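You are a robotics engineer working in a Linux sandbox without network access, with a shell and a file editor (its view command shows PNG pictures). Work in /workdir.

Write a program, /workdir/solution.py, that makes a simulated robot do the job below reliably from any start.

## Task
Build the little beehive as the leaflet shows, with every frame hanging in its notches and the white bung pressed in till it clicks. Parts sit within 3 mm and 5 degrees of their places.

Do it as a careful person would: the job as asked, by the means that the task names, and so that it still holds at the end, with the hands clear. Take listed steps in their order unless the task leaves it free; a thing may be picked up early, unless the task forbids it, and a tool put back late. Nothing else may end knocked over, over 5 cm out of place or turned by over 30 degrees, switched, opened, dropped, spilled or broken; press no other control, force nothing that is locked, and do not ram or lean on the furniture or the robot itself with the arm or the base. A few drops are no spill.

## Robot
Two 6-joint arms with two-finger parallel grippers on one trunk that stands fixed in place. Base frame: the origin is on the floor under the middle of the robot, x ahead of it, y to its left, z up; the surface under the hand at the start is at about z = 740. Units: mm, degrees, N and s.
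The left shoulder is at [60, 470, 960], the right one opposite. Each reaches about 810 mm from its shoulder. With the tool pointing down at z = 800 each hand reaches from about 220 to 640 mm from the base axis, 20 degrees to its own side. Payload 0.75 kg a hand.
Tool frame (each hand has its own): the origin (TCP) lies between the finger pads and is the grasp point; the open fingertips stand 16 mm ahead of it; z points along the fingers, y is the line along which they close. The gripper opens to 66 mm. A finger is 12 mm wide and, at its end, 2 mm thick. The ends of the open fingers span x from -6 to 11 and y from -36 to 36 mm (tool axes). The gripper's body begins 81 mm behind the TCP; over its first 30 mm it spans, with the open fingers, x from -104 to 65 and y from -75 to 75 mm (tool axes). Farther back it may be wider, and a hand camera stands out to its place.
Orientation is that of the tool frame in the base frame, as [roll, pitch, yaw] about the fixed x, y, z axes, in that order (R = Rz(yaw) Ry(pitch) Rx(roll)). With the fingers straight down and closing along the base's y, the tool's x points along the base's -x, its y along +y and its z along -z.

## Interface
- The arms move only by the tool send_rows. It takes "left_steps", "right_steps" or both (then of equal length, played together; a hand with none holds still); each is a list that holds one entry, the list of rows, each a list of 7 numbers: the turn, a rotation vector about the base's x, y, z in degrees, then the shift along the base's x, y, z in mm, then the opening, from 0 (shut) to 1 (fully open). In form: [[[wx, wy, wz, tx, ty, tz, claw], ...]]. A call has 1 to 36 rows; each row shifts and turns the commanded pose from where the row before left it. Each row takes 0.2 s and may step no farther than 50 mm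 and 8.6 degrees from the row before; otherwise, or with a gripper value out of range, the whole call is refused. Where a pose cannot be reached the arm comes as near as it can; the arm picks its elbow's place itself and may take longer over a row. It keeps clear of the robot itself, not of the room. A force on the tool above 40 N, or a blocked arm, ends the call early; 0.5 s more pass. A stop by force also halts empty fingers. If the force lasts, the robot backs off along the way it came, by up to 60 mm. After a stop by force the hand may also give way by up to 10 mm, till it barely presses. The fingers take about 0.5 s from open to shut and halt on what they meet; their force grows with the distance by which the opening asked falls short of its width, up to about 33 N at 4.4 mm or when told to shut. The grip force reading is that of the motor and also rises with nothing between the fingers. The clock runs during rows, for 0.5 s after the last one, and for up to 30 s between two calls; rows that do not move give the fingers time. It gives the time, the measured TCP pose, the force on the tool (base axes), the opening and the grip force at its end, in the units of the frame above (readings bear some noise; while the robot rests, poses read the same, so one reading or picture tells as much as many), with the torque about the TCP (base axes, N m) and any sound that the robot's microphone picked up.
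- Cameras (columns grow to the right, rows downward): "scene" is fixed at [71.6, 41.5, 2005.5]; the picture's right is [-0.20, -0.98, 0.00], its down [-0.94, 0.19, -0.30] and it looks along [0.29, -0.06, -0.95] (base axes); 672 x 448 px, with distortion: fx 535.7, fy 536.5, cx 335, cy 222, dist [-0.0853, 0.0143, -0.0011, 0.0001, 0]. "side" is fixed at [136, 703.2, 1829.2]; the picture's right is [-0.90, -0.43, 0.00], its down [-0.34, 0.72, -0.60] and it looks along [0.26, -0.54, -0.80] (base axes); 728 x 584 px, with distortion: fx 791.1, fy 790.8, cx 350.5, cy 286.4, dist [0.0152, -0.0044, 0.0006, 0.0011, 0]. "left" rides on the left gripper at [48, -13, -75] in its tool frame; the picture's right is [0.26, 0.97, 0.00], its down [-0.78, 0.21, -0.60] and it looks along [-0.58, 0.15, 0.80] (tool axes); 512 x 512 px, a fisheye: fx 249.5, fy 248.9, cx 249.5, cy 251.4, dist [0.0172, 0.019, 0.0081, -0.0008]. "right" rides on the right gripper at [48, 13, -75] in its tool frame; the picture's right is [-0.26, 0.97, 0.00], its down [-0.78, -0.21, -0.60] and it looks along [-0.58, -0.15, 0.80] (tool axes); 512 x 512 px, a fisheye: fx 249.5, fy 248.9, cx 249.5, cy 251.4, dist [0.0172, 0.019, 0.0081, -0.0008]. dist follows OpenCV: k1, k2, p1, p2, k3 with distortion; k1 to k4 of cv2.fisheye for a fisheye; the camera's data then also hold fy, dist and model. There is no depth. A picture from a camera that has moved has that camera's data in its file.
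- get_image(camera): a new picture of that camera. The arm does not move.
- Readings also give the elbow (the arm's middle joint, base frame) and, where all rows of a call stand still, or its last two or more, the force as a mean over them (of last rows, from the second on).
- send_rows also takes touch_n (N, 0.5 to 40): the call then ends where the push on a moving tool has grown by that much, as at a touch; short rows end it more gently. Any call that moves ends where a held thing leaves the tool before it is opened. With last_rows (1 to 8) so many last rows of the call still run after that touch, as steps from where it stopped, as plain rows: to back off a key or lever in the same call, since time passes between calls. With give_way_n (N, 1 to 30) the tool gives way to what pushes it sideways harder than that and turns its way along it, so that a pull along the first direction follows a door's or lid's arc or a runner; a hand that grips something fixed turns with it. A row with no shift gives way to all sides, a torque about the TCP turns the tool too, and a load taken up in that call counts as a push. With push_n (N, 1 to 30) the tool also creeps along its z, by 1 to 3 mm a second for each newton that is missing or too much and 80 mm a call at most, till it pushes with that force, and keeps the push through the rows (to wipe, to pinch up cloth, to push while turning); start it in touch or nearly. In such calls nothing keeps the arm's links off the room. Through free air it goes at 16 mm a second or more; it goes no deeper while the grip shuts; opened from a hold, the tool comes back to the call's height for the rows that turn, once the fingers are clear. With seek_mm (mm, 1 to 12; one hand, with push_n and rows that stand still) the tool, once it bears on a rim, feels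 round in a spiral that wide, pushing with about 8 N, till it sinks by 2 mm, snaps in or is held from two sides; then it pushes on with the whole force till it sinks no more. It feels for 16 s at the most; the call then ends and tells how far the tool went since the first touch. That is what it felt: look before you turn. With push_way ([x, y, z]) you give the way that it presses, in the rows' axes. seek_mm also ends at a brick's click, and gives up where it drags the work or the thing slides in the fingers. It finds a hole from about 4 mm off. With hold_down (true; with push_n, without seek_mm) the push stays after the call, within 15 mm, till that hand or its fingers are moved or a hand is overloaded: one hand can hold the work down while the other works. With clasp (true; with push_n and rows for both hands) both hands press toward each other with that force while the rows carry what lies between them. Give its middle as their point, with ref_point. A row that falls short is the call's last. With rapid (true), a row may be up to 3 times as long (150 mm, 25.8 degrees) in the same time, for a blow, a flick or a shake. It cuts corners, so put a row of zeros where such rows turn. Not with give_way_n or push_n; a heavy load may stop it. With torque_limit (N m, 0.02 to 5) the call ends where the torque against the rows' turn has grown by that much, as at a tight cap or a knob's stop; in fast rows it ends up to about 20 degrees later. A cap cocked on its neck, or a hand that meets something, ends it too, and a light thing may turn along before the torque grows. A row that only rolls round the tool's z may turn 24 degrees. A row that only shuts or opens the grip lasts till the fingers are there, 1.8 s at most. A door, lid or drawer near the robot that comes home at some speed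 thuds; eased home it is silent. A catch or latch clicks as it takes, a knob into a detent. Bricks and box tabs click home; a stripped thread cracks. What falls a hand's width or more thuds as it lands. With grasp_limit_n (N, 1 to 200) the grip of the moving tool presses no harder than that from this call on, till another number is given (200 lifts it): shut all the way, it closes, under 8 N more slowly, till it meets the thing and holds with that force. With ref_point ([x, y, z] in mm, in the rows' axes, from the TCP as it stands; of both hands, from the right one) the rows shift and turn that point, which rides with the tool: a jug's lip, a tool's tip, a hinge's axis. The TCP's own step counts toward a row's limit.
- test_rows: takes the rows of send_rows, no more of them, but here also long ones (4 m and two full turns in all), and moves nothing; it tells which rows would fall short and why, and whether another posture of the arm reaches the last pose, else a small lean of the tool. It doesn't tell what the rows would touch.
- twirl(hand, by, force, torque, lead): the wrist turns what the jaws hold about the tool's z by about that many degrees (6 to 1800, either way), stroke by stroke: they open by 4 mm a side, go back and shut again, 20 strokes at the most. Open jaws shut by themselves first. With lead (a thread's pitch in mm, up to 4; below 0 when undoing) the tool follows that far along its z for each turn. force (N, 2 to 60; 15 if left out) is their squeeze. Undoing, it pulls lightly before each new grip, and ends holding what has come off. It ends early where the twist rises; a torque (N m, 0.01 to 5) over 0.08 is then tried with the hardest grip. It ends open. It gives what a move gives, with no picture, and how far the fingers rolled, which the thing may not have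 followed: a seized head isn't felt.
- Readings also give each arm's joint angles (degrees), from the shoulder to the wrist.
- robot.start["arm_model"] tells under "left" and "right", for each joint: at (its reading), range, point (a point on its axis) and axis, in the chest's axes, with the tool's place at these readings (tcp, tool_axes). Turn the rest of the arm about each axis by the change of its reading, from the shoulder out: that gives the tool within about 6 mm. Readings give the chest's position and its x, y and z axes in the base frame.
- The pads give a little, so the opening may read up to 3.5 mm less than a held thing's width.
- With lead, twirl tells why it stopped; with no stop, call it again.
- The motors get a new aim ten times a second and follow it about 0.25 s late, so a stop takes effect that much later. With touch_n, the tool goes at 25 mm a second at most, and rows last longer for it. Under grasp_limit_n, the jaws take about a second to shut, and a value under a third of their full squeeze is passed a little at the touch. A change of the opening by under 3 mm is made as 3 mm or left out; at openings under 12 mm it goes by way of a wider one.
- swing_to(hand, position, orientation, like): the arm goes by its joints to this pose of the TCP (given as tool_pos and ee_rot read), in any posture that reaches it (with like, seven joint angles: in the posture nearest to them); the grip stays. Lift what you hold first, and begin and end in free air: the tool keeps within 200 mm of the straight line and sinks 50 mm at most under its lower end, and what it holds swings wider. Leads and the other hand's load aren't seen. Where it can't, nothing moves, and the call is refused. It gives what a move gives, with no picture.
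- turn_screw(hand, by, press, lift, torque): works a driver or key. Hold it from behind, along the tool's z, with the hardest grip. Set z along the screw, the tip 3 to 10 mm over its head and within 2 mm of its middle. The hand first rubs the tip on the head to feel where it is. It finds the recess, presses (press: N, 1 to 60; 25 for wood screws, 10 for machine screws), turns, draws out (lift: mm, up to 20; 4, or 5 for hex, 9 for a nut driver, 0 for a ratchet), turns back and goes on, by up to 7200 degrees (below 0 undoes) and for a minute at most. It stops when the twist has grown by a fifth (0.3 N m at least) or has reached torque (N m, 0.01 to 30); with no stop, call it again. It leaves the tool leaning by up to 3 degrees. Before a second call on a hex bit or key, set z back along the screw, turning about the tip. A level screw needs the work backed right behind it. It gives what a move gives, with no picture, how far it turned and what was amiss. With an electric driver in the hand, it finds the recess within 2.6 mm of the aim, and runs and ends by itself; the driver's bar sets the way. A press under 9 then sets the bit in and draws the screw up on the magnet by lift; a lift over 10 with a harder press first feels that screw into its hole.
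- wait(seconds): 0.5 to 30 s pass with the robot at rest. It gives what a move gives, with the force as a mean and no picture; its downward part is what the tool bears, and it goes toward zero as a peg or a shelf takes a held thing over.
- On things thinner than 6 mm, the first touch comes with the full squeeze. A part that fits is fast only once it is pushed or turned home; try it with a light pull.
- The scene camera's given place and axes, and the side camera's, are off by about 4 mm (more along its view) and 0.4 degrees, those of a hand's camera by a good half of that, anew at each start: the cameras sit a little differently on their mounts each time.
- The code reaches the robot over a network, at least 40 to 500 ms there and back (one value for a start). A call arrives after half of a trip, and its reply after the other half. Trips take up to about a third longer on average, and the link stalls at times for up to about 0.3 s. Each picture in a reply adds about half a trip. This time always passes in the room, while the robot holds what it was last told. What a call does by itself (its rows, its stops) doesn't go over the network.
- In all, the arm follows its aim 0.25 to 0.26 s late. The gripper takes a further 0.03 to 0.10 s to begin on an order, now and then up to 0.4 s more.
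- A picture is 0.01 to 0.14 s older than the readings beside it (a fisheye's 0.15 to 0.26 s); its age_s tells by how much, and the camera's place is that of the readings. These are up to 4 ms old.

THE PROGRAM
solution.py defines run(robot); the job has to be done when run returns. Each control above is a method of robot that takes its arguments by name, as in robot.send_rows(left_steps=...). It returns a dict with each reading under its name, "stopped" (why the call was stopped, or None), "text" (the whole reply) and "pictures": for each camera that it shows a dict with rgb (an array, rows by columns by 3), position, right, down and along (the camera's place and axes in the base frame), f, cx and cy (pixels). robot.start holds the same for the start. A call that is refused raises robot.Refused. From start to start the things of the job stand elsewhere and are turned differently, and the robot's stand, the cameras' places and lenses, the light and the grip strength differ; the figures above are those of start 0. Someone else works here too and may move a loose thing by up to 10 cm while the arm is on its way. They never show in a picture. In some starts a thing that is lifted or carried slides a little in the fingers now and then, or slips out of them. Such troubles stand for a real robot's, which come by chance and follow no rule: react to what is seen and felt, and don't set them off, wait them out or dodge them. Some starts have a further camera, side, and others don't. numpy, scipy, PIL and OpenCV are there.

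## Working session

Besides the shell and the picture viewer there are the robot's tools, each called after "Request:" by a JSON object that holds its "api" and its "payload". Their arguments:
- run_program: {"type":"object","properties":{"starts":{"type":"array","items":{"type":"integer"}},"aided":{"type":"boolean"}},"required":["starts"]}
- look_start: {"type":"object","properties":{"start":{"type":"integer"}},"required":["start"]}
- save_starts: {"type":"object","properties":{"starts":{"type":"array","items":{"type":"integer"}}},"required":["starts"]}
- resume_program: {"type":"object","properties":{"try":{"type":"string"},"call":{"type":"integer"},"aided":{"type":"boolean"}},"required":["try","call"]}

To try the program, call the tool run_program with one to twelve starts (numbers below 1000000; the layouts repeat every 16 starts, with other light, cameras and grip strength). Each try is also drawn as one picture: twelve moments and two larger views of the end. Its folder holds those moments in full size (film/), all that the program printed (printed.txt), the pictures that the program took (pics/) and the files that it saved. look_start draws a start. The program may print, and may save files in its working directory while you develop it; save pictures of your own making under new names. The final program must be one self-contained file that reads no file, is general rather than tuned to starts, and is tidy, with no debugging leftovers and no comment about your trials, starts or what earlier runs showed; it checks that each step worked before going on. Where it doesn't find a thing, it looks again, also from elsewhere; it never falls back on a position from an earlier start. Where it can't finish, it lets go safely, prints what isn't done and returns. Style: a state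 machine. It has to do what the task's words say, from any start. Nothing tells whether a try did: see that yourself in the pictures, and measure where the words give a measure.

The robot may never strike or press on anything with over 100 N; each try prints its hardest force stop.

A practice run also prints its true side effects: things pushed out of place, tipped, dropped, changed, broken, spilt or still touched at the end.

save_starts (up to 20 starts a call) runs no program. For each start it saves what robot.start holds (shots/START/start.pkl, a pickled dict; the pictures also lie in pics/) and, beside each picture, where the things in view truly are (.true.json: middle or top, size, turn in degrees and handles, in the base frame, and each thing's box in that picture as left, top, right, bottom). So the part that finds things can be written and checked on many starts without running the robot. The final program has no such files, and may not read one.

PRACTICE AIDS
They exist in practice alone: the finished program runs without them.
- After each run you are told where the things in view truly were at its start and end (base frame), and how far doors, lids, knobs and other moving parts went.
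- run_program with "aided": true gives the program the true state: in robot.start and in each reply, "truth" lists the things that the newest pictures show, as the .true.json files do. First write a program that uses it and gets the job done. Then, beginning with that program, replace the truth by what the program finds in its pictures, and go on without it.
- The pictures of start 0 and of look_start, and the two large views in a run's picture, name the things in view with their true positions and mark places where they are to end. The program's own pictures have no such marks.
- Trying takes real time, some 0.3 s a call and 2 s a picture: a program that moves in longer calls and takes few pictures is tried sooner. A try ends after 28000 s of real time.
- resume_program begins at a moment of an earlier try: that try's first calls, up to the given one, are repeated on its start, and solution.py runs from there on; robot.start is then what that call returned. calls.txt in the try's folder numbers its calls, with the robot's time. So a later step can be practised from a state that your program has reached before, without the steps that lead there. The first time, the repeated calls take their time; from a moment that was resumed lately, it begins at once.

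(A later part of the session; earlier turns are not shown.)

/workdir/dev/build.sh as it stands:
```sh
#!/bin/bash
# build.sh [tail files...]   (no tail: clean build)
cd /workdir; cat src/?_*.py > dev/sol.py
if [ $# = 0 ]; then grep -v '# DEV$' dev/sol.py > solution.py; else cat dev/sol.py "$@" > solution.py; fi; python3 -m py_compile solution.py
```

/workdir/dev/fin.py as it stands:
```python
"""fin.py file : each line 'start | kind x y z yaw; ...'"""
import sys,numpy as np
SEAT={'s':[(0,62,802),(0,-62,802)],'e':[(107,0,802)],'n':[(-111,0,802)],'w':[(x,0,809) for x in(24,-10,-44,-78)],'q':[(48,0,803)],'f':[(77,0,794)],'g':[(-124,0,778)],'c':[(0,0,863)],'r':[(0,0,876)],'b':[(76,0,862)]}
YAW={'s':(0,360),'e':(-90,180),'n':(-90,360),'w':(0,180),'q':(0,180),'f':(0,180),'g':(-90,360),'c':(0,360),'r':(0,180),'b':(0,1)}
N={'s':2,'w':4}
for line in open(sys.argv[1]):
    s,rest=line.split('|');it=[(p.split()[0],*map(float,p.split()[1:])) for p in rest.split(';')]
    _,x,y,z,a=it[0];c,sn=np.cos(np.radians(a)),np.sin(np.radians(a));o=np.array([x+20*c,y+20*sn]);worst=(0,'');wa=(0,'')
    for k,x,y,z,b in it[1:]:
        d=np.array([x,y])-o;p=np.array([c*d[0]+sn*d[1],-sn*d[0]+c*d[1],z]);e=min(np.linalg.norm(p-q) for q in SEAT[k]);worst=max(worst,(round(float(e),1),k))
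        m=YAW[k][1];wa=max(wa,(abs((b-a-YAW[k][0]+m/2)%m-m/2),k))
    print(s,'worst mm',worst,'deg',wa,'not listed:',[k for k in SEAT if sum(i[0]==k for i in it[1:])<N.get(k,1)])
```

```bash
cd /workdir/dev; ./build.sh; awk 'length>120{print FILENAME": "FNR": "length}' ../solution.py; grep -n "DEV\|dev_\|log(\|open(\|pickle" ../solution.py | grep -v "np.log"; python3 -m pyflakes ../solution.py 2>&1 | head; wc ../solution.py; cat f57.txt | head -3 | cut -c1-400; cat fin2.py
```

```text
python3.13: No module named pyflakes
  2870  18028 154943 ../solution.py
301|h 457 1 809 -109;s 510 -38 802 -109;s 392 2 802 -109;e 416 -120 802 -19;n 486 87 802 161;w 476 55 809 -109;w 465 24 809 -109;w 454 -8 809 -109;w 444 -41 809 -109;q 437 -63 803 -109;f 429 -91 794 -108;g 491 99 778 161;c 451 -19 863 -109;r 450 -18 876 71;b 426 -91 862 -74
302|h 519 66 809 -105;s 574 30 802 -105;s 454 62 802 -105;e 487 -57 802 -15;n 542 154 802 166;w 532 121 809 -105;w 524 90 809 -105;w 518 56 809 -105;w 507 23 809 -105;q 501 -1 803 -104;f 494 -28 794 -105;g 545 167 778 166;c 514 47 863 -105;r 515 47 876 -104;b 495 -27 862 49
303|h 408 -27 809 7;s 422 37 802 7;s 437 -86 802 7;e 535 -12 802 -83;n 318 -37 802 -83;w 351 -33 809 -173;w 386 -30 809 -173;w 419 -24 809 -173;w 453 -21 809 -173;q 478 -19 803 -173;f 506 -15 794 7;g 305 -38 778 -83;r 429 -25 876 6
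import sys,numpy as np,collections
from scipy.optimize import least_squares
exec(open('/workdir/dev/fin.py').read().split('for line')[0])
R=collections.defaultdict(list)
SIG={'h':(.3,.3),'s':(.6,.5),'e':(.5,.6),'n':(.6,.6),'c':(.8,.8),'r':(.9,.9),'b':(.9,.9),'g':(.8,.8),'w':(.8,9),'q':(.9,9),'f':(1.5,9)}
for f in sys.argv[1:]:
  for line in open(f):
    s,rest=line.split('|');it=[(p.split()[0],*map(float,p.split()[1:])) for p in rest.split(';')];SEAT['h']=[(-20,0,809)]
    def res(v):
        c,sn=np.cos(np.radians(v[2])),np.sin(np.radians(v[2]));o=[]
        for k,x,y,z,b in it:
            d=np.array([x,y])-v[:2];p=np.array([c*d[0]+sn*d[1],-sn*d[0]+c*d[1],z]);o.append(min((p-q for q in SEAT[k]),key=np.linalg.norm))
        return np.array(o)
    a=it[0][4];v=least_squares(lambda v:np.r_[(res(v)[:,:2]/[SIG[i[0]] for i in it]).ravel(),(v[2]-a)/.3],[it[0][1]+20*np.cos(np.radians(a)),it[0][2]+20*np.sin(np.radians(a)),a]).x
    r=res(v);n=np.linalg.norm(r,axis=1);print(s,'worst %.1f'%n.max(),it[n.argmax()][0],r[n.argmax()].round(1))
    for i,x in zip(it,r): R[i[0]].append(x)
for k,v in R.items(): print(k,len(v),np.mean(v,0).round(1),np.std(v,0).round(1))
```

```bash
cd /workdir/dev; cp ../solution.py bak/solution_064.py; rm -rf bak/src_064; cp -r ../src bak/src_064; rm -f ../runs/06[0-2]_*/*.pkl; df -h /workdir | tail -1
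```

```text
/dev/vda        252G   43G   40G  52% /
```

Request:
{"api": "run_program", "payload": {"starts": [316,317,318,319,320,321,322,323,324,325,326,327]}}

```text
start 316: the program ran to its end; ended at 2298 s after 969 calls; force stops 0; side effects: none; picture: runs/064_start316/film.png
truly, at the start (base frame, mm): hive floor middle [563.0, -114.0, 809.0], turned -95.0 degrees; notched side wall middle [601.0, 224.0, 798.0], turned -92.0 degrees; notched side wall middle [653.0, 222.0, 798.0], turned -92.0 degrees; end wall middle [547.0, 158.0, 798.0], turned -92.0 degrees; entrance wall middle [548.0, 294.0, 798.0], turned -92.0 degrees; wax frame middle [374.0, 315.0, 808.0], turned -84.0 degrees; wax frame middle [379.0, 271.0, 808.0], turned -84.0 degrees; wax frame middle [384.0, 228.0, 808.0], turned -84.0 degrees; wax frame middle [388.0, 184.0, 808.0], turned -84.0 degrees; queen excluder middle [393.0, 140.0, 802.0], turned -84.0 degrees; candy feeder middle [436.0, -195.0, 782.0], turned -176.0 degrees; entrance gate middle [313.0, -62.0, 770.0], turned -91.0 degrees; crown board middle [399.0, -403.0, 751.0], turned -87.0 degrees; hive roof middle [604.0, -433.0, 768.0], turned -91.0 degrees; feed hole bung middle [431.0, -49.0, 750.0], turned -78.0 degrees; frame cradle middle [384.0, 228.0, 791.0], turned -84.0 degrees
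truly, at the end (base frame, mm): hive floor middle [536.0, -61.0, 809.0], turned -109.0 degrees; notched side wall middle [471.0, -61.0, 802.0], turned -109.0 degrees; end wall middle [496.0, -181.0, 802.0], turned 161.0 degrees; entrance wall middle [566.0, 26.0, 802.0], turned 161.0 degrees; wax frame middle [556.0, -6.0, 809.0], turned -108.0 degrees; wax frame middle [544.0, -39.0, 809.0], turned -108.0 degrees; wax frame middle [533.0, -71.0, 809.0], turned 72.0 degrees; wax frame middle [523.0, -103.0, 809.0], turned 72.0 degrees; entrance gate middle [571.0, 38.0, 778.0], turned 161.0 degrees; crown board middle [531.0, -79.0, 863.0], turned -109.0 degrees; hive roof middle [530.0, -79.0, 876.0], turned -109.0 degrees; feed hole bung middle [506.0, -151.0, 862.0], turned -95.0 degrees
Setback: the crown board is not where it was
Setback: the right arm stopped: stopped in row 9 (right hand): the held thing left the tool; the commanded pose is now the measured one
The hive is built.

start 317: the program ran to its end; ended at 1482 s after 901 calls; force stops 0; side effects: none; picture: runs/064_start317/film.png
truly, at the start (base frame, mm): hive floor middle [477.0, -13.0, 809.0], turned -87.0 degrees; notched side wall middle [559.0, 341.0, 798.0], turned -98.0 degrees; notched side wall middle [611.0, 334.0, 798.0], turned -98.0 degrees; end wall middle [498.0, 282.0, 798.0], turned -98.0 degrees; entrance wall middle [514.0, 417.0, 798.0], turned -98.0 degrees; wax frame middle [358.0, 418.0, 808.0], turned -84.0 degrees; wax frame middle [363.0, 374.0, 808.0], turned -84.0 degrees; wax frame middle [367.0, 331.0, 808.0], turned -84.0 degrees; wax frame middle [372.0, 287.0, 808.0], turned -84.0 degrees; queen excluder middle [377.0, 243.0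, 802.0], turned -84.0 degrees; candy feeder middle [325.0, -109.0, 782.0], turned 168.0 degrees; entrance gate middle [314.0, 82.0, 770.0], turned -91.0 degrees; crown board middle [428.0, -415.0, 751.0], turned -103.0 degrees; hive roof middle [623.0, -385.0, 768.0], turned 90.0 degrees; feed hole bung middle [600.0, -65.0, 750.0], turned 21.0 degrees; small parts block middle [324.0, 55.0, 753.0], turned -91.0 degrees
truly, at the end (base frame, mm): hive floor middle [474.0, 42.0, 809.0], turned -116.0 degrees; notched side wall middle [521.0, -3.0, 802.0], turned -116.0 degrees; notched side wall middle [410.0, 52.0, 802.0], turned -116.0 degrees; end wall middle [419.0, -73.0, 802.0], turned -26.0 degrees; entrance wall middle [513.0, 124.0, 802.0], turned 154.0 degrees; wax frame middle [500.0, 95.0, 809.0], turned -116.0 degrees; wax frame middle [485.0, 63.0, 809.0], turned -116.0 degrees; wax frame middle [470.0, 33.0, 809.0], turned -116.0 degrees; wax frame middle [455.0, 3.0, 809.0], turned -116.0 degrees; queen excluder middle [445.0, -19.0, 803.0], turned -116.0 degrees; candy feeder middle [431.0, -46.0, 794.0], turned -116.0 degrees; entrance gate middle [519.0, 136.0, 778.0], turned 154.0 degrees; crown board middle [465.0, 24.0, 863.0], turned -116.0 degrees; hive roof middle [466.0, 25.0, 876.0], turned 65.0 degrees; feed hole bung middle [432.0, -44.0, 862.0], turned 42.0 degrees; frame cradle middle [367.0, 331.0, 791.0], turned -84.0 degrees
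The hive is built.

start 318: the program ran to its end; ended at 1453 s after 839 calls; force stops 0; side effects: none; picture: runs/064_start318/film.png
truly, at the start (base frame, mm): hive floor middle [567.0, -21.0, 809.0], turned 88.0 degrees; notched side wall middle [585.0, 337.0, 798.0], turned -87.0 degrees; notched side wall middle [637.0, 340.0, 798.0], turned -87.0 degrees; end wall middle [536.0, 267.0, 798.0], turned -87.0 degrees; entrance wall middle [525.0, 402.0, 798.0], turned -87.0 degrees; wax frame middle [408.0, 393.0, 808.0], turned -101.0 degrees; wax frame middle [399.0, 349.0, 808.0], turned -101.0 degrees; wax frame middle [391.0, 306.0, 808.0], turned -101.0 degrees; wax frame middle [383.0, 263.0, 808.0], turned -101.0 degrees; queen excluder middle [375.0, 220.0, 802.0], turned -101.0 degrees; candy feeder middle [314.0, -97.0, 782.0], turned -174.0 degrees; entrance gate middle [403.0, 105.0, 770.0], turned -120.0 degrees; crown board middle [357.0, -321.0, 751.0], turned -89.0 degrees; hive roof middle [573.0, -337.0, 768.0], turned -101.0 degrees; feed hole bung middle [435.0, -148.0, 750.0], turned 139.0 degrees; frame cradle middle [391.0, 306.0, 791.0], turned -101.0 degrees
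truly, at the end (base frame, mm): hive floor middle [512.0, 54.0, 809.0], turned -104.0 degrees; notched side wall middle [568.0, 21.0, 802.0], turned -104.0 degrees; notched side wall middle [447.0, 50.0, 802.0], turned -104.0 degrees; end wall middle [482.0, -69.0, 802.0], turned -14.0 degrees; entrance wall middle [534.0, 142.0, 802.0], turned 166.0 degrees; wax frame middle [526.0, 111.0, 809.0], turned -103.0 degrees; wax frame middle [519.0, 78.0, 809.0], turned -104.0 degrees; wax frame middle [511.0, 46.0, 809.0], turned -104.0 degrees; wax frame middle [502.0, 12.0, 809.0], turned -103.0 degrees; queen excluder middle [495.0, -12.0, 803.0], turned -104.0 degrees; candy feeder middle [488.0, -40.0, 794.0], turned -104.0 degrees; entrance gate middle [537.0, 155.0, 778.0], turned 166.0 degrees; crown board middle [507.0, 34.0, 863.0], turned -104.0 degrees; hive roof middle [508.0, 34.0, 876.0], turned -104.0 degrees; frame cradle middle [391.0, 306.0, 791.0], turned -101.0 degrees
The hive is built.

start 319: the program ran to its end; ended at 1667 s after 889 calls; force stops 0; side effects: none; picture: runs/064_start319/film.png
truly, at the start (base frame, mm): hive floor middle [537.0, -52.0, 809.0], turned -3.0 degrees; notched side wall middle [584.0, 314.0, 798.0], turned -106.0 degrees; notched side wall middle [634.0, 299.0, 798.0], turned -106.0 degrees; end wall middle [515.0, 263.0, 798.0], turned -106.0 degrees; entrance wall middle [549.0, 395.0, 798.0], turned -106.0 degrees; wax frame middle [366.0, 415.0, 808.0], turned -88.0 degrees; wax frame middle [368.0, 371.0, 808.0], turned -88.0 degrees; wax frame middle [369.0, 327.0, 808.0], turned -88.0 degrees; wax frame middle [371.0, 283.0, 808.0], turned -88.0 degrees; queen excluder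 middle [373.0, 239.0, 802.0], turned -88.0 degrees; candy feeder middle [326.0, -113.0, 782.0], turned 16.0 degrees; entrance gate middle [323.0, 138.0, 770.0], turned -80.0 degrees; crown board middle [355.0, -337.0, 751.0], turned -95.0 degrees; hive roof middle [599.0, -363.0, 768.0], turned 26.0 degrees; feed hole bung middle [497.0, 78.0, 750.0], turned 94.0 degrees; frame cradle middle [369.0, 327.0, 791.0], turned -88.0 degrees
truly, at the end (base frame, mm): hive floor middle [404.0, -32.0, 809.0], turned 6.0 degrees; notched side wall middle [418.0, 32.0, 802.0], turned 6.0 degrees; notched side wall middle [432.0, -91.0, 802.0], turned 6.0 degrees; end wall middle [531.0, -18.0, 802.0], turned -84.0 degrees; entrance wall middle [313.0, -42.0, 802.0], turned -84.0 degrees; wax frame middle [348.0, -39.0, 809.0], turned -173.0 degrees; wax frame middle [381.0, -33.0, 809.0], turned -173.0 degrees; wax frame middle [415.0, -31.0, 809.0], turned -173.0 degrees; wax frame middle [449.0, -27.0, 809.0], turned -174.0 degrees; queen excluder middle [473.0, -24.0, 803.0], turned -173.0 degrees; candy feeder middle [502.0, -21.0, 794.0], turned 6.0 degrees; entrance gate middle [300.0, -44.0, 778.0], turned -84.0 degrees; crown board middle [425.0, -29.0, 863.0], turned 6.0 degrees; hive roof middle [425.0, -30.0, 876.0], turned 6.0 degrees; feed hole bung middle [500.0, -21.0, 862.0], turned 127.0 degrees; frame cradle middle [369.0, 327.0, 791.0], turned -88.0 degrees
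The hive is built.

start 320: the program ran to its end; ended at 1623 s after 921 calls; force stops 0; side effects: none; picture: runs/064_start320/film.png
truly, at the start (base frame, mm): hive floor middle [544.0, -142.0, 809.0], turned -170.0 degrees; notched side wall middle [572.0, 195.0, 798.0], turned -84.0 degrees; notched side wall middle [624.0, 200.0, 798.0], turned -84.0 degrees; end wall middle [527.0, 123.0, 798.0], turned -84.0 degrees; entrance wall middle [510.0, 258.0, 798.0], turned -84.0 degrees; wax frame middle [383.0, 355.0, 808.0], turned -84.0 degrees; wax frame middle [387.0, 311.0, 808.0], turned -84.0 degrees; wax frame middle [391.0, 267.0, 808.0], turned -84.0 degrees; wax frame middle [396.0, 224.0, 808.0], turned -84.0 degrees; queen excluder middle [400.0, 180.0, 802.0], turned -84.0 degrees; candy feeder middle [353.0, -162.0, 782.0], turned -1.0 degrees; entrance gate middle [317.0, 52.0, 770.0], turned -80.0 degrees; crown board middle [364.0, -383.0, 751.0], turned -86.0 degrees; hive roof middle [581.0, -421.0, 768.0], turned 85.0 degrees; feed hole bung middle [479.0, 6.0, 750.0], turned -103.0 degrees; small parts block middle [332.0, 27.0, 753.0], turned -80.0 degrees
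truly, at the end (base frame, mm): hive floor middle [427.0, -107.0, 809.0], turned 12.0 degrees; notched side wall middle [434.0, -42.0, 802.0], turned 12.0 degrees; notched side wall middle [461.0, -163.0, 802.0], turned 12.0 degrees; end wall middle [552.0, -80.0, 802.0], turned -78.0 degrees; entrance wall middle [338.0, -126.0, 802.0], turned -78.0 degrees; wax frame middle [371.0, -119.0, 809.0], turned -168.0 degrees; wax frame middle [404.0, -112.0, 809.0], turned -168.0 degrees; candy feeder middle [522.0, -86.0, 794.0], turned 13.0 degrees; entrance gate middle [325.0, -129.0, 778.0], turned -78.0 degrees; crown board middle [447.0, -103.0, 863.0], turned 12.0 degrees; hive roof middle [448.0, -103.0, 876.0], turned 12.0 degrees
The hive is built.

start 321: the program ran to its end; ended at 1444 s after 926 calls; force stops 0; side effects: none; picture: runs/064_start321/film.png
truly, at the start (base frame, mm): hive floor middle [559.0, -46.0, 809.0], turned -83.0 degrees; notched side wall middle [590.0, 296.0, 798.0], turned -103.0 degrees; notched side wall middle [641.0, 284.0, 798.0], turned -103.0 degrees; end wall middle [524.0, 242.0, 798.0], turned -103.0 degrees; entrance wall middle [551.0, 375.0, 798.0], turned -103.0 degrees; wax frame middle [395.0, 413.0, 808.0], turned -92.0 degrees; wax frame middle [393.0, 369.0, 808.0], turned -92.0 degrees; wax frame middle [392.0, 325.0, 808.0], turned -92.0 degrees; wax frame middle [390.0, 281.0, 808.0], turned -92.0 degrees; queen excluder middle [388.0, 237.0, 802.0], turned -92.0 degrees; candy feeder middle [327.0, -138.0, 782.0], turned -38.0 degrees; entrance gate middle [389.0, 110.0, 770.0], turned -90.0 degrees; crown board middle [446.0, -362.0, 751.0], turned -87.0 degrees; hive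 roof middle [664.0, -368.0, 768.0], turned 89.0 degrees; feed hole bung middle [358.0, -38.0, 750.0], turned 113.0 degrees; small parts block middle [399.0, 82.0, 753.0], turned -90.0 degrees
truly, at the end (base frame, mm): hive floor middle [508.0, 16.0, 809.0], turned -104.0 degrees; notched side wall middle [564.0, -19.0, 802.0], turned -104.0 degrees; notched side wall middle [444.0, 13.0, 802.0], turned -104.0 degrees; end wall middle [478.0, -107.0, 802.0], turned -14.0 degrees; entrance wall middle [531.0, 104.0, 802.0], turned 166.0 degrees; wax frame middle [522.0, 74.0, 809.0], turned -105.0 degrees; wax frame middle [513.0, 41.0, 809.0], turned -105.0 degrees; wax frame middle [506.0, 7.0, 809.0], turned -104.0 degrees; wax frame middle [499.0, -25.0, 809.0], turned -105.0 degrees; queen excluder middle [491.0, -49.0, 803.0], turned -104.0 degrees; candy feeder middle [485.0, -79.0, 794.0], turned -104.0 degrees; entrance gate middle [535.0, 117.0, 778.0], turned 166.0 degrees; crown board middle [505.0, -3.0, 863.0], turned -104.0 degrees; hive roof middle [504.0, -4.0, 876.0], turned 76.0 degrees; feed hole bung middle [487.0, -76.0, 862.0], turned 179.0 degrees; frame cradle middle [391.0, 325.0, 791.0], turned -92.0 degrees
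The hive is built.

start 322: the program ran to its end; ended at 2272 s after 1052 calls; force stops 0; side effects: none; picture: runs/064_start322/film.png
truly, at the start (base frame, mm): hive floor middle [566.0, -108.0, 809.0], turned -90.0 degrees; notched side wall middle [549.0, 217.0, 798.0], turned -92.0 degrees; notched side wall middle [601.0, 215.0, 798.0], turned -92.0 degrees; end wall middle [495.0, 150.0, 798.0], turned -92.0 degrees; entrance wall middle [495.0, 286.0, 798.0], turned -92.0 degrees; wax frame middle [356.0, 319.0, 808.0], turned -86.0 degrees; wax frame middle [359.0, 275.0, 808.0], turned -86.0 degrees; wax frame middle [362.0, 231.0, 808.0], turned -86.0 degrees; wax frame middle [365.0, 187.0, 808.0], turned -86.0 degrees; queen excluder middle [368.0, 143.0, 802.0], turned -86.0 degrees; candy feeder middle [427.0, 5.0, 782.0], turned -14.0 degrees; entrance gate middle [315.0, -48.0, 770.0], turned -78.0 degrees; crown board middle [450.0, -450.0, 751.0], turned -67.0 degrees; hive roof middle [685.0, -490.0, 768.0], turned -92.0 degrees; feed hole bung middle [410.0, -192.0, 750.0], turned 35.0 degrees; frame cradle middle [362.0, 231.0, 791.0], turned -86.0 degrees
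truly, at the end (base frame, mm): hive floor middle [500.0, -23.0, 809.0], turned 16.0 degrees; notched side wall middle [503.0, 42.0, 802.0], turned 17.0 degrees; notched side wall middle [537.0, -77.0, 802.0], turned 16.0 degrees; entrance wall middle [413.0, -49.0, 802.0], turned -74.0 degrees; entrance gate middle [401.0, -52.0, 778.0], turned -74.0 degrees; crown board middle [520.0, -17.0, 863.0], turned 17.0 degrees; hive roof middle [520.0, -16.0, 876.0], turned -163.0 degrees; feed hole bung middle [592.0, 5.0, 862.0], turned -32.0 degrees
Setback: the right arm stopped: stopped in row 16 (right hand): the held thing left the tool; the commanded pose is now the measured one
The hive is built.

start 323: the program ran to its end; ended at 1552 s after 853 calls; force stops 0; side effects: none; picture: runs/064_start323/film.png
truly, at the start (base frame, mm): hive floor middle [489.0, -54.0, 809.0], turned -85.0 degrees; notched side wall middle [531.0, 281.0, 798.0], turned -90.0 degrees; notched side wall middle [583.0, 281.0, 798.0], turned -90.0 degrees; end wall middle [479.0, 213.0, 798.0], turned -90.0 degrees; entrance wall middle [475.0, 349.0, 798.0], turned -90.0 degrees; wax frame middle [331.0, 352.0, 808.0], turned -78.0 degrees; wax frame middle [341.0, 309.0, 808.0], turned -78.0 degrees; wax frame middle [350.0, 267.0, 808.0], turned -78.0 degrees; wax frame middle [360.0, 224.0, 808.0], turned -78.0 degrees; queen excluder middle [369.0, 181.0, 802.0], turned -78.0 degrees; candy feeder middle [325.0, -167.0, 782.0], turned 128.0 degrees; entrance gate middle [281.0, 57.0, 770.0], turned -68.0 degrees; crown board middle [312.0, -415.0, 751.0], turned -80.0 degrees; hive roof middle [512.0, -428.0, 768.0], turned 90.0 degrees; feed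 hole bung middle [298.0, -258.0, 750.0], turned -82.0 degrees; frame cradle middle [350.0, 267.0, 791.0], turned -78.0 degrees
truly, at the end (base frame, mm): hive floor middle [437.0, -3.0, 809.0], turned -116.0 degrees; notched side wall middle [484.0, -49.0, 802.0], turned -116.0 degrees; notched side wall middle [372.0, 4.0, 802.0], turned -116.0 degrees; end wall middle [382.0, -118.0, 802.0], turned -26.0 degrees; entrance wall middle [476.0, 79.0, 802.0], turned 154.0 degrees; wax frame middle [448.0, 16.0, 809.0], turned -116.0 degrees; wax frame middle [432.0, -13.0, 809.0], turned -115.0 degrees; wax frame middle [418.0, -44.0, 809.0], turned -115.0 degrees; queen excluder middle [407.0, -66.0, 803.0], turned -115.0 degrees; candy feeder middle [395.0, -91.0, 794.0], turned -116.0 degrees; entrance gate middle [483.0, 90.0, 778.0], turned 154.0 degrees; crown board middle [428.0, -21.0, 863.0], turned -116.0 degrees; hive roof middle [429.0, -21.0, 876.0], turned 64.0 degrees; feed hole bung middle [394.0, -90.0, 862.0], turned 101.0 degrees
Setback: the gate does not go in
The hive is built.

start 324: the program ran to its end; ended at 1239 s after 823 calls; force stops 0; side effects: none; picture: runs/064_start324/film.png
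truly, at the start (base frame, mm): hive floor middle [453.0, -60.0, 809.0], turned -96.0 degrees; notched side wall middle [544.0, 282.0, 798.0], turned -90.0 degrees; notched side wall middle [596.0, 282.0, 798.0], turned -90.0 degrees; end wall middle [492.0, 214.0, 798.0], turned -90.0 degrees; entrance wall middle [488.0, 350.0, 798.0], turned -90.0 degrees; wax frame middle [357.0, 411.0, 808.0], turned -81.0 degrees; wax frame middle [364.0, 368.0, 808.0], turned -81.0 degrees; wax frame middle [370.0, 324.0, 808.0], turned -81.0 degrees; wax frame middle [377.0, 281.0, 808.0], turned -81.0 degrees; queen excluder middle [384.0, 237.0, 802.0], turned -81.0 degrees; candy feeder middle [615.0, -144.0, 782.0], turned -19.0 degrees; entrance gate middle [291.0, 70.0, 770.0], turned -103.0 degrees; crown board middle [333.0, -414.0, 751.0], turned -99.0 degrees; hive roof middle [549.0, -406.0, 768.0], turned -95.0 degrees; feed hole bung middle [626.0, 51.0, 750.0], turned 5.0 degrees; small parts block middle [295.0, 41.0, 753.0], turned -103.0 degrees
truly, at the end (base frame, mm): hive floor middle [414.0, -19.0, 809.0], turned -118.0 degrees; notched side wall middle [460.0, -65.0, 802.0], turned -118.0 degrees; notched side wall middle [350.0, -7.0, 802.0], turned -118.0 degrees; end wall middle [354.0, -131.0, 802.0], turned -28.0 degrees; entrance wall middle [456.0, 62.0, 802.0], turned 152.0 degrees; wax frame middle [441.0, 33.0, 809.0], turned -118.0 degrees; wax frame middle [425.0, 3.0, 809.0], turned -118.0 degrees; wax frame middle [409.0, -28.0, 809.0], turned -118.0 degrees; wax frame middle [392.0, -57.0, 809.0], turned -118.0 degrees; queen excluder middle [381.0, -79.0, 803.0], turned -118.0 degrees; candy feeder middle [369.0, -106.0, 794.0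], turned -118.0 degrees; entrance gate middle [463.0, 73.0, 778.0], turned 152.0 degrees; crown board middle [404.0, -38.0, 863.0], turned -118.0 degrees; hive roof middle [403.0, -37.0, 876.0], turned 62.0 degrees; feed hole bung middle [369.0, -105.0, 862.0], turned 39.0 degrees; frame cradle middle [370.0, 324.0, 791.0], turned -81.0 degrees
The hive is built.

start 325: the program ran to its end; ended at 1550 s after 864 calls; force stops 0; side effects: none; picture: runs/064_start325/film.png
truly, at the start (base frame, mm): hive floor middle [540.0, -48.0, 809.0], turned 2.0 degrees; notched side wall middle [552.0, 251.0, 798.0], turned -90.0 degrees; notched side wall middle [604.0, 251.0, 798.0], turned -90.0 degrees; end wall middle [500.0, 183.0, 798.0], turned -90.0 degrees; entrance wall middle [496.0, 319.0, 798.0], turned -90.0 degrees; wax frame middle [391.0, 329.0, 808.0], turned -96.0 degrees; wax frame middle [386.0, 285.0, 808.0], turned -96.0 degrees; wax frame middle [382.0, 241.0, 808.0], turned -96.0 degrees; wax frame middle [378.0, 197.0, 808.0], turned -96.0 degrees; queen excluder middle [373.0, 154.0, 802.0], turned -96.0 degrees; candy feeder middle [401.0, -232.0, 782.0], turned 138.0 degrees; entrance gate middle [328.0, 42.0, 770.0], turned -86.0 degrees; crown board middle [415.0, -439.0, 751.0], turned -76.0 degrees; hive roof middle [738.0, -470.0, 768.0], turned 27.0 degrees; feed hole bung middle [299.0, -183.0, 750.0], turned 26.0 degrees; small parts block middle [341.0, 15.0, 753.0], turned -86.0 degrees
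truly, at the end (base frame, mm): hive floor middle [458.0, -35.0, 809.0], turned -105.0 degrees; notched side wall middle [513.0, -70.0, 802.0], turned -105.0 degrees; notched side wall middle [393.0, -37.0, 802.0], turned -105.0 degrees; end wall middle [425.0, -158.0, 802.0], turned -15.0 degrees; entrance wall middle [482.0, 52.0, 802.0], turned 165.0 degrees; wax frame middle [473.0, 22.0, 809.0], turned -105.0 degrees; wax frame middle [463.0, -11.0, 809.0], turned -105.0 degrees; wax frame middle [457.0, -44.0, 809.0], turned -105.0 degrees; wax frame middle [447.0, -76.0, 809.0], turned -105.0 degrees; queen excluder middle [440.0, -100.0, 803.0], turned -105.0 degrees; candy feeder middle [432.0, -129.0, 794.0], turned 75.0 degrees; entrance gate middle [486.0, 65.0, 778.0], turned 165.0 degrees; crown board middle [453.0, -55.0, 863.0], turned -105.0 degrees; hive roof middle [453.0, -54.0, 876.0], turned 75.0 degrees; feed hole bung middle [433.0, -128.0, 862.0], turned 11.0 degrees
Setback: the crown board does not go in
The hive is built.

start 326: the program ran to its end; ended at 1295 s after 810 calls; force stops 0; side effects: none; picture: runs/064_start326/film.png
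truly, at the start (base frame, mm): hive floor middle [529.0, -8.0, 809.0], turned -120.0 degrees; notched side wall middle [604.0, 336.0, 798.0], turned -87.0 degrees; notched side wall middle [656.0, 338.0, 798.0], turned -87.0 degrees; end wall middle [556.0, 265.0, 798.0], turned -87.0 degrees; entrance wall middle [544.0, 400.0, 798.0], turned -87.0 degrees; wax frame middle [407.0, 383.0, 808.0], turned -99.0 degrees; wax frame middle [400.0, 340.0, 808.0], turned -99.0 degrees; wax frame middle [393.0, 296.0, 808.0], turned -99.0 degrees; wax frame middle [387.0, 253.0, 808.0], turned -99.0 degrees; queen excluder middle [380.0, 209.0, 802.0], turned -99.0 degrees; candy feeder middle [333.0, -95.0, 782.0], turned 165.0 degrees; entrance gate middle [325.0, 121.0, 770.0], turned -87.0 degrees; crown board middle [374.0, -360.0, 751.0], turned -99.0 degrees; hive roof middle [586.0, -350.0, 768.0], turned -81.0 degrees; feed hole bung middle [325.0, 4.0, 750.0], turned 79.0 degrees; small parts block middle [337.0, 95.0, 753.0], turned -87.0 degrees
truly, at the end (base frame, mm): hive floor middle [487.0, 59.0, 809.0], turned -113.0 degrees; notched side wall middle [536.0, 16.0, 802.0], turned -113.0 degrees; notched side wall middle [422.0, 64.0, 802.0], turned -113.0 degrees; end wall middle [438.0, -59.0, 802.0], turned -23.0 degrees; entrance wall middle [522.0, 143.0, 802.0], turned 157.0 degrees; wax frame middle [508.0, 112.0, 809.0], turned -112.0 degrees; wax frame middle [496.0, 81.0, 809.0], turned -112.0 degrees; wax frame middle [483.0, 49.0, 809.0], turned -112.0 degrees; wax frame middle [470.0, 17.0, 809.0], turned -112.0 degrees; queen excluder middle [459.0, -5.0, 803.0], turned -112.0 degrees; candy feeder middle [451.0, -30.0, 794.0], turned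 -113.0 degrees; entrance gate middle [528.0, 155.0, 778.0], turned 157.0 degrees; crown board middle [479.0, 40.0, 863.0], turned -113.0 degrees; hive roof middle [480.0, 41.0, 876.0], turned -112.0 degrees; feed hole bung middle [450.0, -30.0, 862.0], turned 94.0 degrees; frame cradle middle [393.0, 296.0, 791.0], turned -99.0 degrees
The hive is built.

start 327: the program ran to its end; ended at 1985 s after 1015 calls; force stops 0; side effects: none; picture: runs/064_start327/film.png
truly, at the start (base frame, mm): hive floor middle [595.0, -111.0, 809.0], turned -165.0 degrees; notched side wall middle [643.0, 214.0, 798.0], turned -89.0 degrees; notched side wall middle [695.0, 215.0, 798.0], turned -89.0 degrees; end wall middle [592.0, 145.0, 798.0], turned -89.0 degrees; entrance wall middle [585.0, 281.0, 798.0], turned -89.0 degrees; wax frame middle [414.0, 383.0, 808.0], turned -75.0 degrees; wax frame middle [425.0, 341.0, 808.0], turned -75.0 degrees; wax frame middle [437.0, 298.0, 808.0], turned -75.0 degrees; wax frame middle [448.0, 256.0, 808.0], turned -75.0 degrees; queen excluder middle [460.0, 213.0, 802.0], turned -75.0 degrees; candy feeder middle [390.0, -108.0, 782.0], turned -5.0 degrees; entrance gate middle [460.0, 116.0, 770.0], turned -80.0 degrees; crown board middle [434.0, -351.0, 751.0], turned -88.0 degrees; hive roof middle [651.0, -475.0, 768.0], turned 99.0 degrees; feed hole bung middle [584.0, 36.0, 750.0], turned 173.0 degrees; frame cradle middle [437.0, 298.0, 791.0], turned -75.0 degrees
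truly, at the end (base frame, mm): hive floor middle [451.0, -69.0, 809.0], turned 2.0 degrees; notched side wall middle [470.0, -6.0, 802.0], turned 2.0 degrees; notched side wall middle [474.0, -130.0, 802.0], turned 2.0 degrees; end wall middle [579.0, -65.0, 802.0], turned 92.0 degrees; entrance wall middle [360.0, -72.0, 802.0], turned -88.0 degrees; wax frame middle [394.0, -71.0, 809.0], turned -178.0 degrees; wax frame middle [428.0, -70.0, 809.0], turned -178.0 degrees; wax frame middle [462.0, -69.0, 809.0], turned -178.0 degrees; wax frame middle [496.0, -68.0, 809.0], turned -178.0 degrees; queen excluder middle [520.0, -67.0, 803.0], turned -178.0 degrees; candy feeder middle [548.0, -65.0, 794.0], turned -178.0 degrees; entrance gate middle [346.0, -72.0, 778.0], turned -88.0 degrees; crown board middle [472.0, -68.0, 863.0], turned 2.0 degrees; hive roof middle [472.0, -67.0, 876.0], turned -178.0 degrees; frame cradle middle [437.0, 298.0, 791.0], turned -75.0 degrees
Setback: the gate has moved
The hive is built.
```

```bash
cd /workdir/dev; cat > f64.txt <<'E'
316|h 536 -61 809 -109;s 471 -61 802 -109;e 496 -181 802 161;n 566 26 802 161;w 556 -6 809 -108;w 544 -39 809 -108;w 533 -71 809 72;w 523 -103 809 72;g 571 38 778 161;c 531 -79 863 -109;r 530 -79 876 -109;b 506 -151 862 -95
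317|h 474 42 809 -116;s 521 -3 802 -116;s 410 52 802 -116;e 419 -73 802 -26;n 513 124 802 154;w 500 95 809 -116;w 485 63 809 -116;w 470 33 809 -116;w 455 3 809 -116;q 445 -19 803 -116;f 431 -46 794 -116;g 519 136 778 154;c 465 24 863 -116;r 466 25 876 65;b 432 -44 862 42
318|h 512 54 809 -104;s 568 21 802 -104;s 447 50 802 -104;e 482 -69 802 -14;n 534 142 802 166;w 526 111 809 -103;w 519 78 809 -104;w 511 46 809 -104;w 502 12 809 -103;q 495 -12 803 -104;f 488 -40 794 -104;g 537 155 778 166;c 507 34 863 -104;r 508 34 876 -104
319|h 404 -32 809 6;s 418 32 802 6;s 432 -91 802 6;e 531 -18 802 -84;n 313 -42 802 -84;w 348 -39 809 -173;w 381 -33 809 -173;w 415 -31 809 -173;w 449 -27 809 -174;q 473 -24 803 -173;f 502 -21 794 6;g 300 -44 778 -84;c 425 -29 863 6;r 425 -30 876 6;b 500 -21 862 127
320|h 427 -107 809 12;s 434 -42 802 12;s 461 -163 802 12;e 552 -80 802 -78;n 338 -126 802 -78;w 371 -119 809 -168;w 404 -112 809 -168;f 522 -86 794 13;g 325 -129 778 -78;c 447 -103 863 12;r 448 -103 876 12
321|h 508 16 809 -104;s 564 -19 802 -104;s 444 13 802 -104;e 478 -107 802 -14;n 531 104 802 166;w 522 74 809 -105;w 513 41 809 -105;w 506 7 809 -104;w 499 -25 809 -105;q 491 -49 803 -104;f 485 -79 794 -104;g 535 117 778 166;c 505 -3 863 -104;r 504 -4 876 76;b 487 -76 862 179
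322|h 500 -23 809 16;s 503 42 802 17;s 537 -77 802 16;n 413 -49 802 -74;g 401 -52 778 -74;c 520 -17 863 17;r 520 -16 876 -163;b 592 5 862 -32
323|h 437 -3 809 -116;s 484 -49 802 -116;s 372 4 802 -116;e 382 -118 802 -26;n 476 79 802 154;w 448 16 809 -116;w 432 -13 809 -115;w 418 -44 809 -115;q 407 -66 803 -115;f 395 -91 794 -116;g 483 90 778 154;c 428 -21 863 -116;r 429 -21 876 64;b 394 -90 862 101
324|h 414 -19 809 -118;s 460 -65 802 -118;s 350 -7 802 -118;e 354 -131 802 -28;n 456 62 802 152;w 441 33 809 -118;w 425 3 809 -118;w 409 -28 809 -118;w 392 -57 809 -118;q 381 -79 803 -118;f 369 -106 794 -118;g 463 73 778 152;c 404 -38 863 -118;r 403 -37 876 62;b 369 -105 862 39
325|h 458 -35 809 -105;s 513 -70 802 -105;s 393 -37 802 -105;e 425 -158 802 -15;n 482 52 802 165;w 473 22 809 -105;w 463 -11 809 -105;w 457 -44 809 -105;w 447 -76 809 -105;q 440 -100 803 -105;f 432 -129 794 75;g 486 65 778 165;c 453 -55 863 -105;r 453 -54 876 75;b 433 -128 862 11
326|h 487 59 809 -113;s 536 16 802 -113;s 422 64 802 -113;e 438 -59 802 -23;n 522 143 802 157;w 508 112 809 -112;w 496 81 809 -112;w 483 49 809 -112;w 470 17 809 -112;q 459 -5 803 -112;f 451 -30 794 -113;g 528 155 778 157;c 479 40 863 -113;r 480 41 876 -112;b 450 -30 862 94
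327|h 451 -69 809 2;s 470 -6 802 2;s 474 -130 802 2;e 579 -65 802 92;n 360 -72 802 -88;w 394 -71 809 -178;w 428 -70 809 -178;w 462 -69 809 -178;w 496 -68 809 -178;q 520 -67 803 -178;f 548 -65 794 -178;g 346 -72 778 -88;c 472 -68 863 2;r 472 -67 876 -178
E
python3 fin2.py f64.txt; ls ../runs/064_start322/ ../runs/064_start322/film; ls ../runs/064_start322/pics | wc -l; ls ../runs/064_start322/pics | tail -4
```

```text
316 worst 1.3 c [-1.1  0.7  0. ]
317 worst 1.1 f [ 1.1 -0.4  0. ]
318 worst 1.9 w [-1.7  0.8  0. ]
319 worst 1.5 w [0.5 1.5 0. ]
320 worst 1.1 r [ 1.  -0.5  0. ]
321 worst 2.2 w [-1.  -1.9  0. ]
322 worst 1.4 r [0.8 1.2 0. ]
323 worst 2.2 w [1.5 1.5 0. ]
324 worst 1.6 r [ 1.1 -1.1  0. ]
325 worst 1.6 w [-0.3 -1.6  0. ]
326 worst 1.9 q [ 1.5 -1.1  0. ]
327 worst 1.6 g [-1.6  0.3  0. ]
h 12 [-0.1 -0.1  0. ] [0.4 0.2 0. ]
s 23 [0.1 0.  0. ] [0.7 0.2 0. ]
e 11 [0.2 0.1 0. ] [0.3 0.3 0. ]
n 12 [-0.1 -0.2  0. ] [0.6 0.3 0. ]
w 41 [-0. -0.  0.] [0.7 0.8 0. ]
g 12 [-0.4  0.3  0. ] [0.6 0.5 0. ]
c 12 [0.3 0.2 0. ] [0.7 0.4 0. ]
r 12 [0.1 0.2 0. ] [0.8 0.7 0. ]
b 9 [-0.   0.3  0. ] [0.6 0.7 0. ]
q 9 [ 0.4 -0.4  0. ] [0.6 0.6 0. ]
f 10 [0.3 0.2 0. ] [0.8 0.7 0. ]
../runs/064_start322/:
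calls.txt
film
film.png
pics
printed.txt
solution.py

../runs/064_start322/film:
00_0s.png
01_83s.png
02_180s.png
03_355s.png
04_610s.png
05_805s.png
06_1042s.png
07_1338s.png
08_1623s.png
09_1832s.png
10_2049s.png
11_2272s.png
808
998_right.json
998_right.png
999_scene.json
999_scene.png
```

View /workdir/runs/064_start322/film.png

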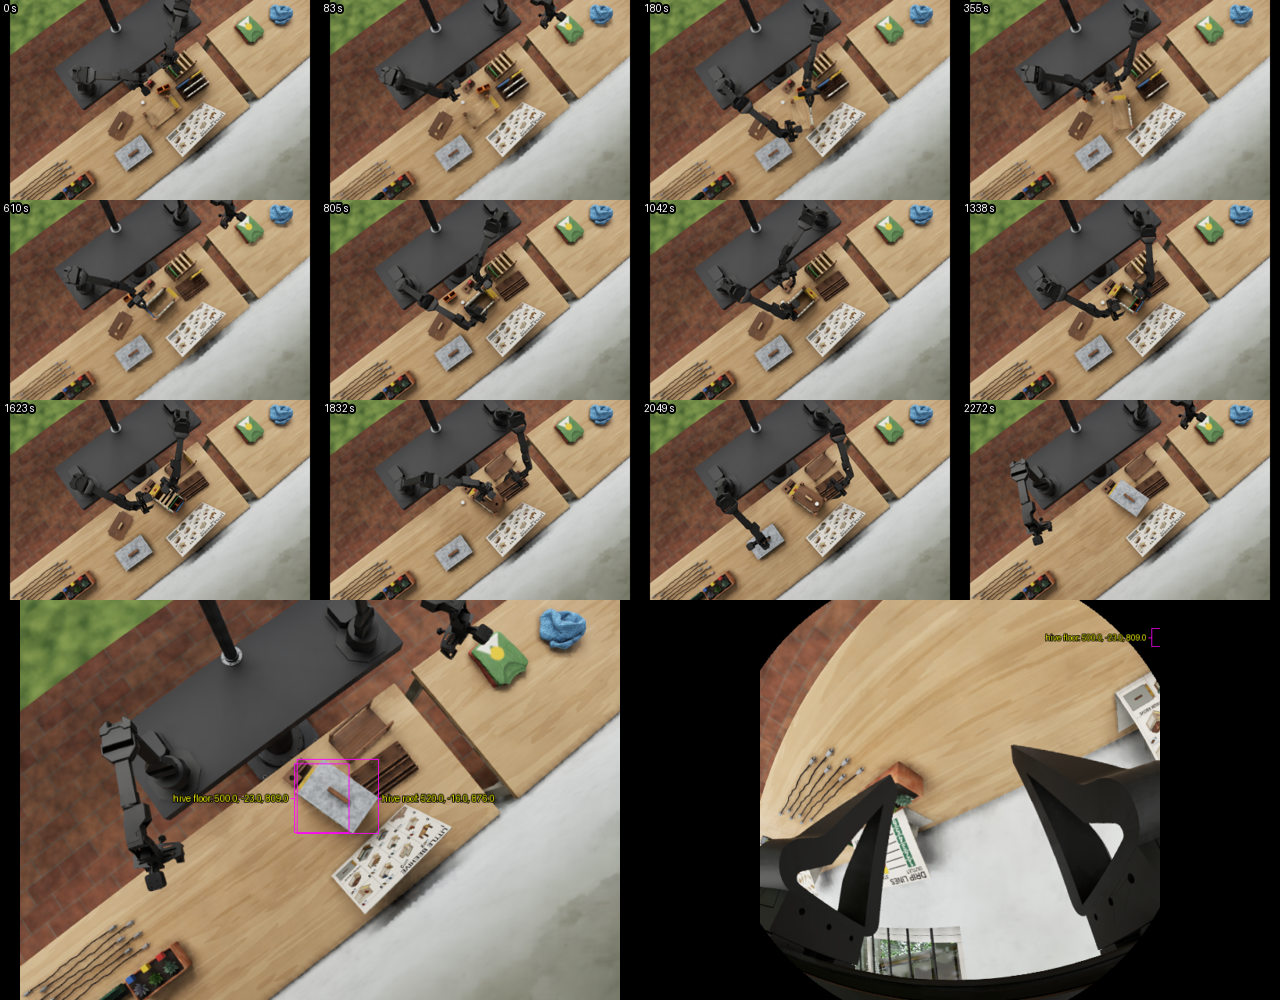

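View /workdir/runs/064_start316/film.png

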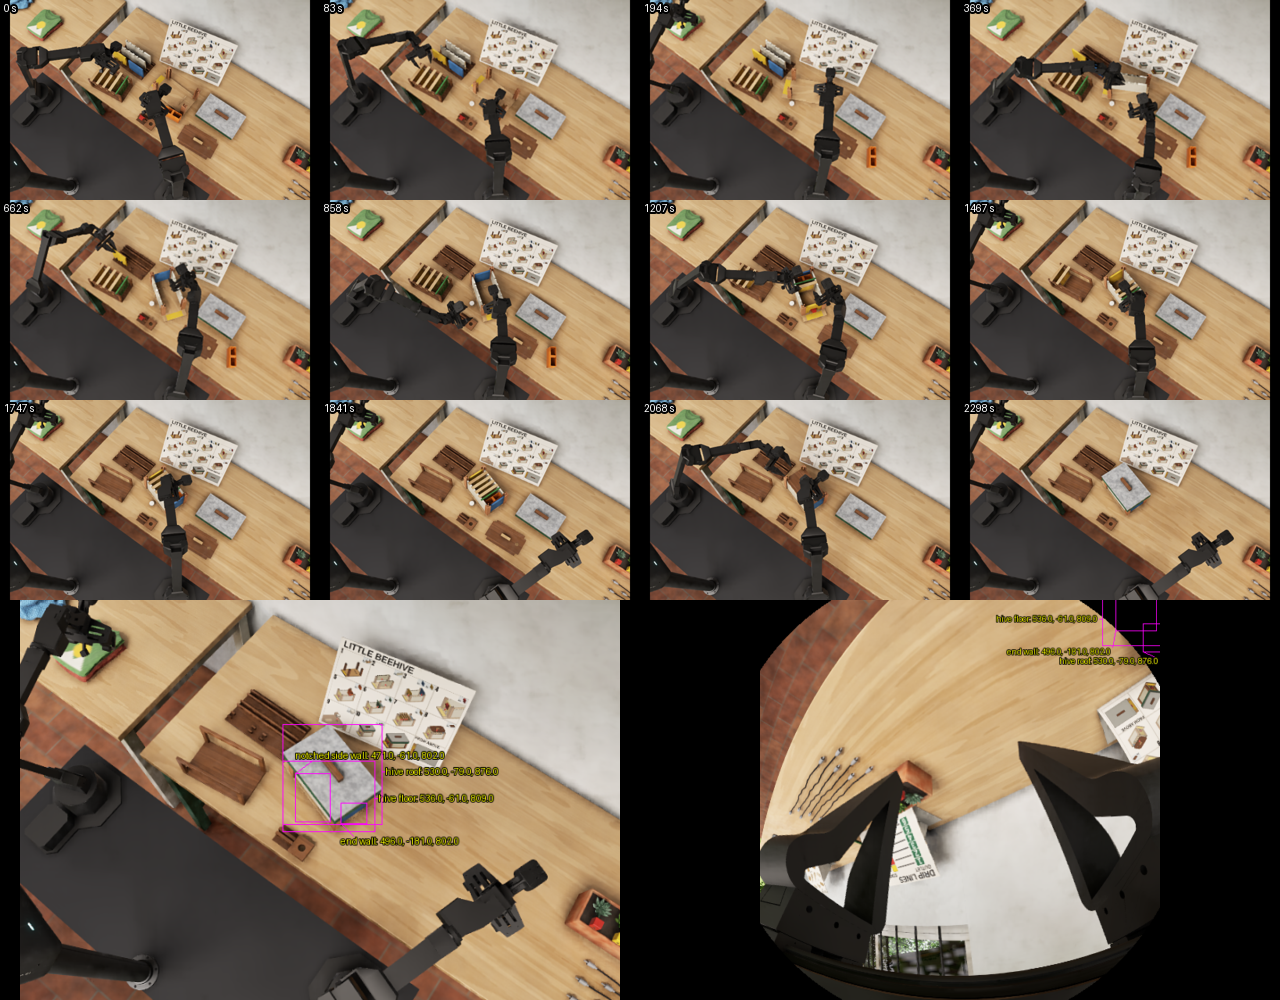

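```bash
cd /workdir/runs; for s in 316 322; do echo $s; grep -v "s send_rows$\|s get_image$" 064_start$s/calls.txt | head -12; done; for s in 316 318 320 322 323 327; do echo $s $(ls 064_start$s/pics/*scene.png | sed 's/.*\///;s/_.*//' | sort -n | tail -9); done; cat 064_start322/printed.txt
```

```text
316
1 2.7 s swing_to
2 5.4 s swing_to
914 2106.6 s swing_to
322
1 2.9 s swing_to
2 5.5 s swing_to
993 2108.7 s swing_to
316 795 803 825 833 840 887 948 968 978
318 504 557 597 634 669 710 719 758 845
320 563 612 656 698 739 784 792 837 935
322 766 818 859 868 915 999 1022 1048 1056
323 539 581 622 673 707 742 751 804 865
327 678 725 773 812 851 859 910 998 1019
Setback: the right arm stopped: stopped in row 16 (right hand): the held thing left the tool; the commanded pose is now the measured one
The hive is built.
```

```bash
cd /workdir/dev; cat > v64.py <<'E'
import cv2,glob,numpy as np,os
def pics(s): return sorted((int(os.path.basename(f).split('_')[0]),f) for f in glob.glob(f'../runs/064_start{s}/pics/*.png'))
def before(s,n,k=1): return [f for i,f in pics(s) if i<n and ('left' in f or 'right' in f)][-k]
def tile(f,t):
    im=cv2.resize(cv2.imread(f)[20:380,76:436],(320,320));cv2.putText(im,t+' #'+os.path.basename(f)[:-4],(4,16),0,.5,(0,255,255),1,cv2.LINE_AA);return im
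A=[tile(before(s,n,k),f'{s} open') for s,n,k in((322,868,3),(322,868,2),(320,792,2),(316,803,2))]
A+=[tile(before(s,n,k),f'{s} bung') for s,n,k in((318,845,1),(320,935,1),(327,998,1),(322,999,1))]
A+=[tile(before(s,n,k),f'{s} slip') for s,n,k in((316,909,1),(316,922,1),(322,989,1),(322,998,1))]
cv2.imwrite('v64.png',np.vstack([np.hstack(A[i:i+4]) for i in (0,4,8)]))
E
python3 v64.py; sed -n '898,922p' ../runs/064_start316/calls.txt | tr '\n' ';'; echo; sed -n '972,1000p' ../runs/064_start322/calls.txt | tr '\n' ';'
```

```text
898 2076.0 s send_rows;899 2076.7 s get_image;900 2079.7 s send_rows;901 2082.7 s send_rows;902 2083.2 s get_image;903 2084.8 s send_rows;904 2086.6 s send_rows;905 2087.2 s get_image;906 2090.8 s send_rows;907 2092.0 s send_rows;908 2093.7 s send_rows;909 2096.8 s send_rows;910 2098.4 s send_rows;911 2100.2 s send_rows;912 2102.1 s send_rows;913 2105.1 s send_rows;914 2106.6 s swing_to;915 2112.7 s send_rows;916 2118.9 s send_rows;917 2119.4 s get_image;918 2120.7 s get_image;919 2128.9 s send_rows;920 2129.3 s get_image;921 2138.1 s send_rows;922 2138.9 s get_image;
972 2059.8 s get_image;973 2062.6 s send_rows;974 2064.8 s send_rows;975 2067.0 s send_rows;976 2069.2 s send_rows;977 2072.2 s send_rows;978 2074.3 s send_rows;979 2076.5 s send_rows;980 2078.6 s send_rows;981 2079.1 s get_image;982 2080.5 s send_rows;983 2082.3 s send_rows;984 2082.7 s get_image;985 2086.0 s send_rows;986 2086.5 s get_image;987 2095.0 s send_rows;988 2099.6 s send_rows;989 2101.2 s send_rows;990 2102.6 s send_rows;991 2104.3 s send_rows;992 2107.5 s send_rows;993 2108.7 s swing_to;994 2114.4 s send_rows;995 2114.9 s get_image;996 2115.9 s get_image;997 2123.9 s send_rows;998 2124.4 s get_image;999 2132.9 s send_rows;1000 2133.4 s get_image;
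```

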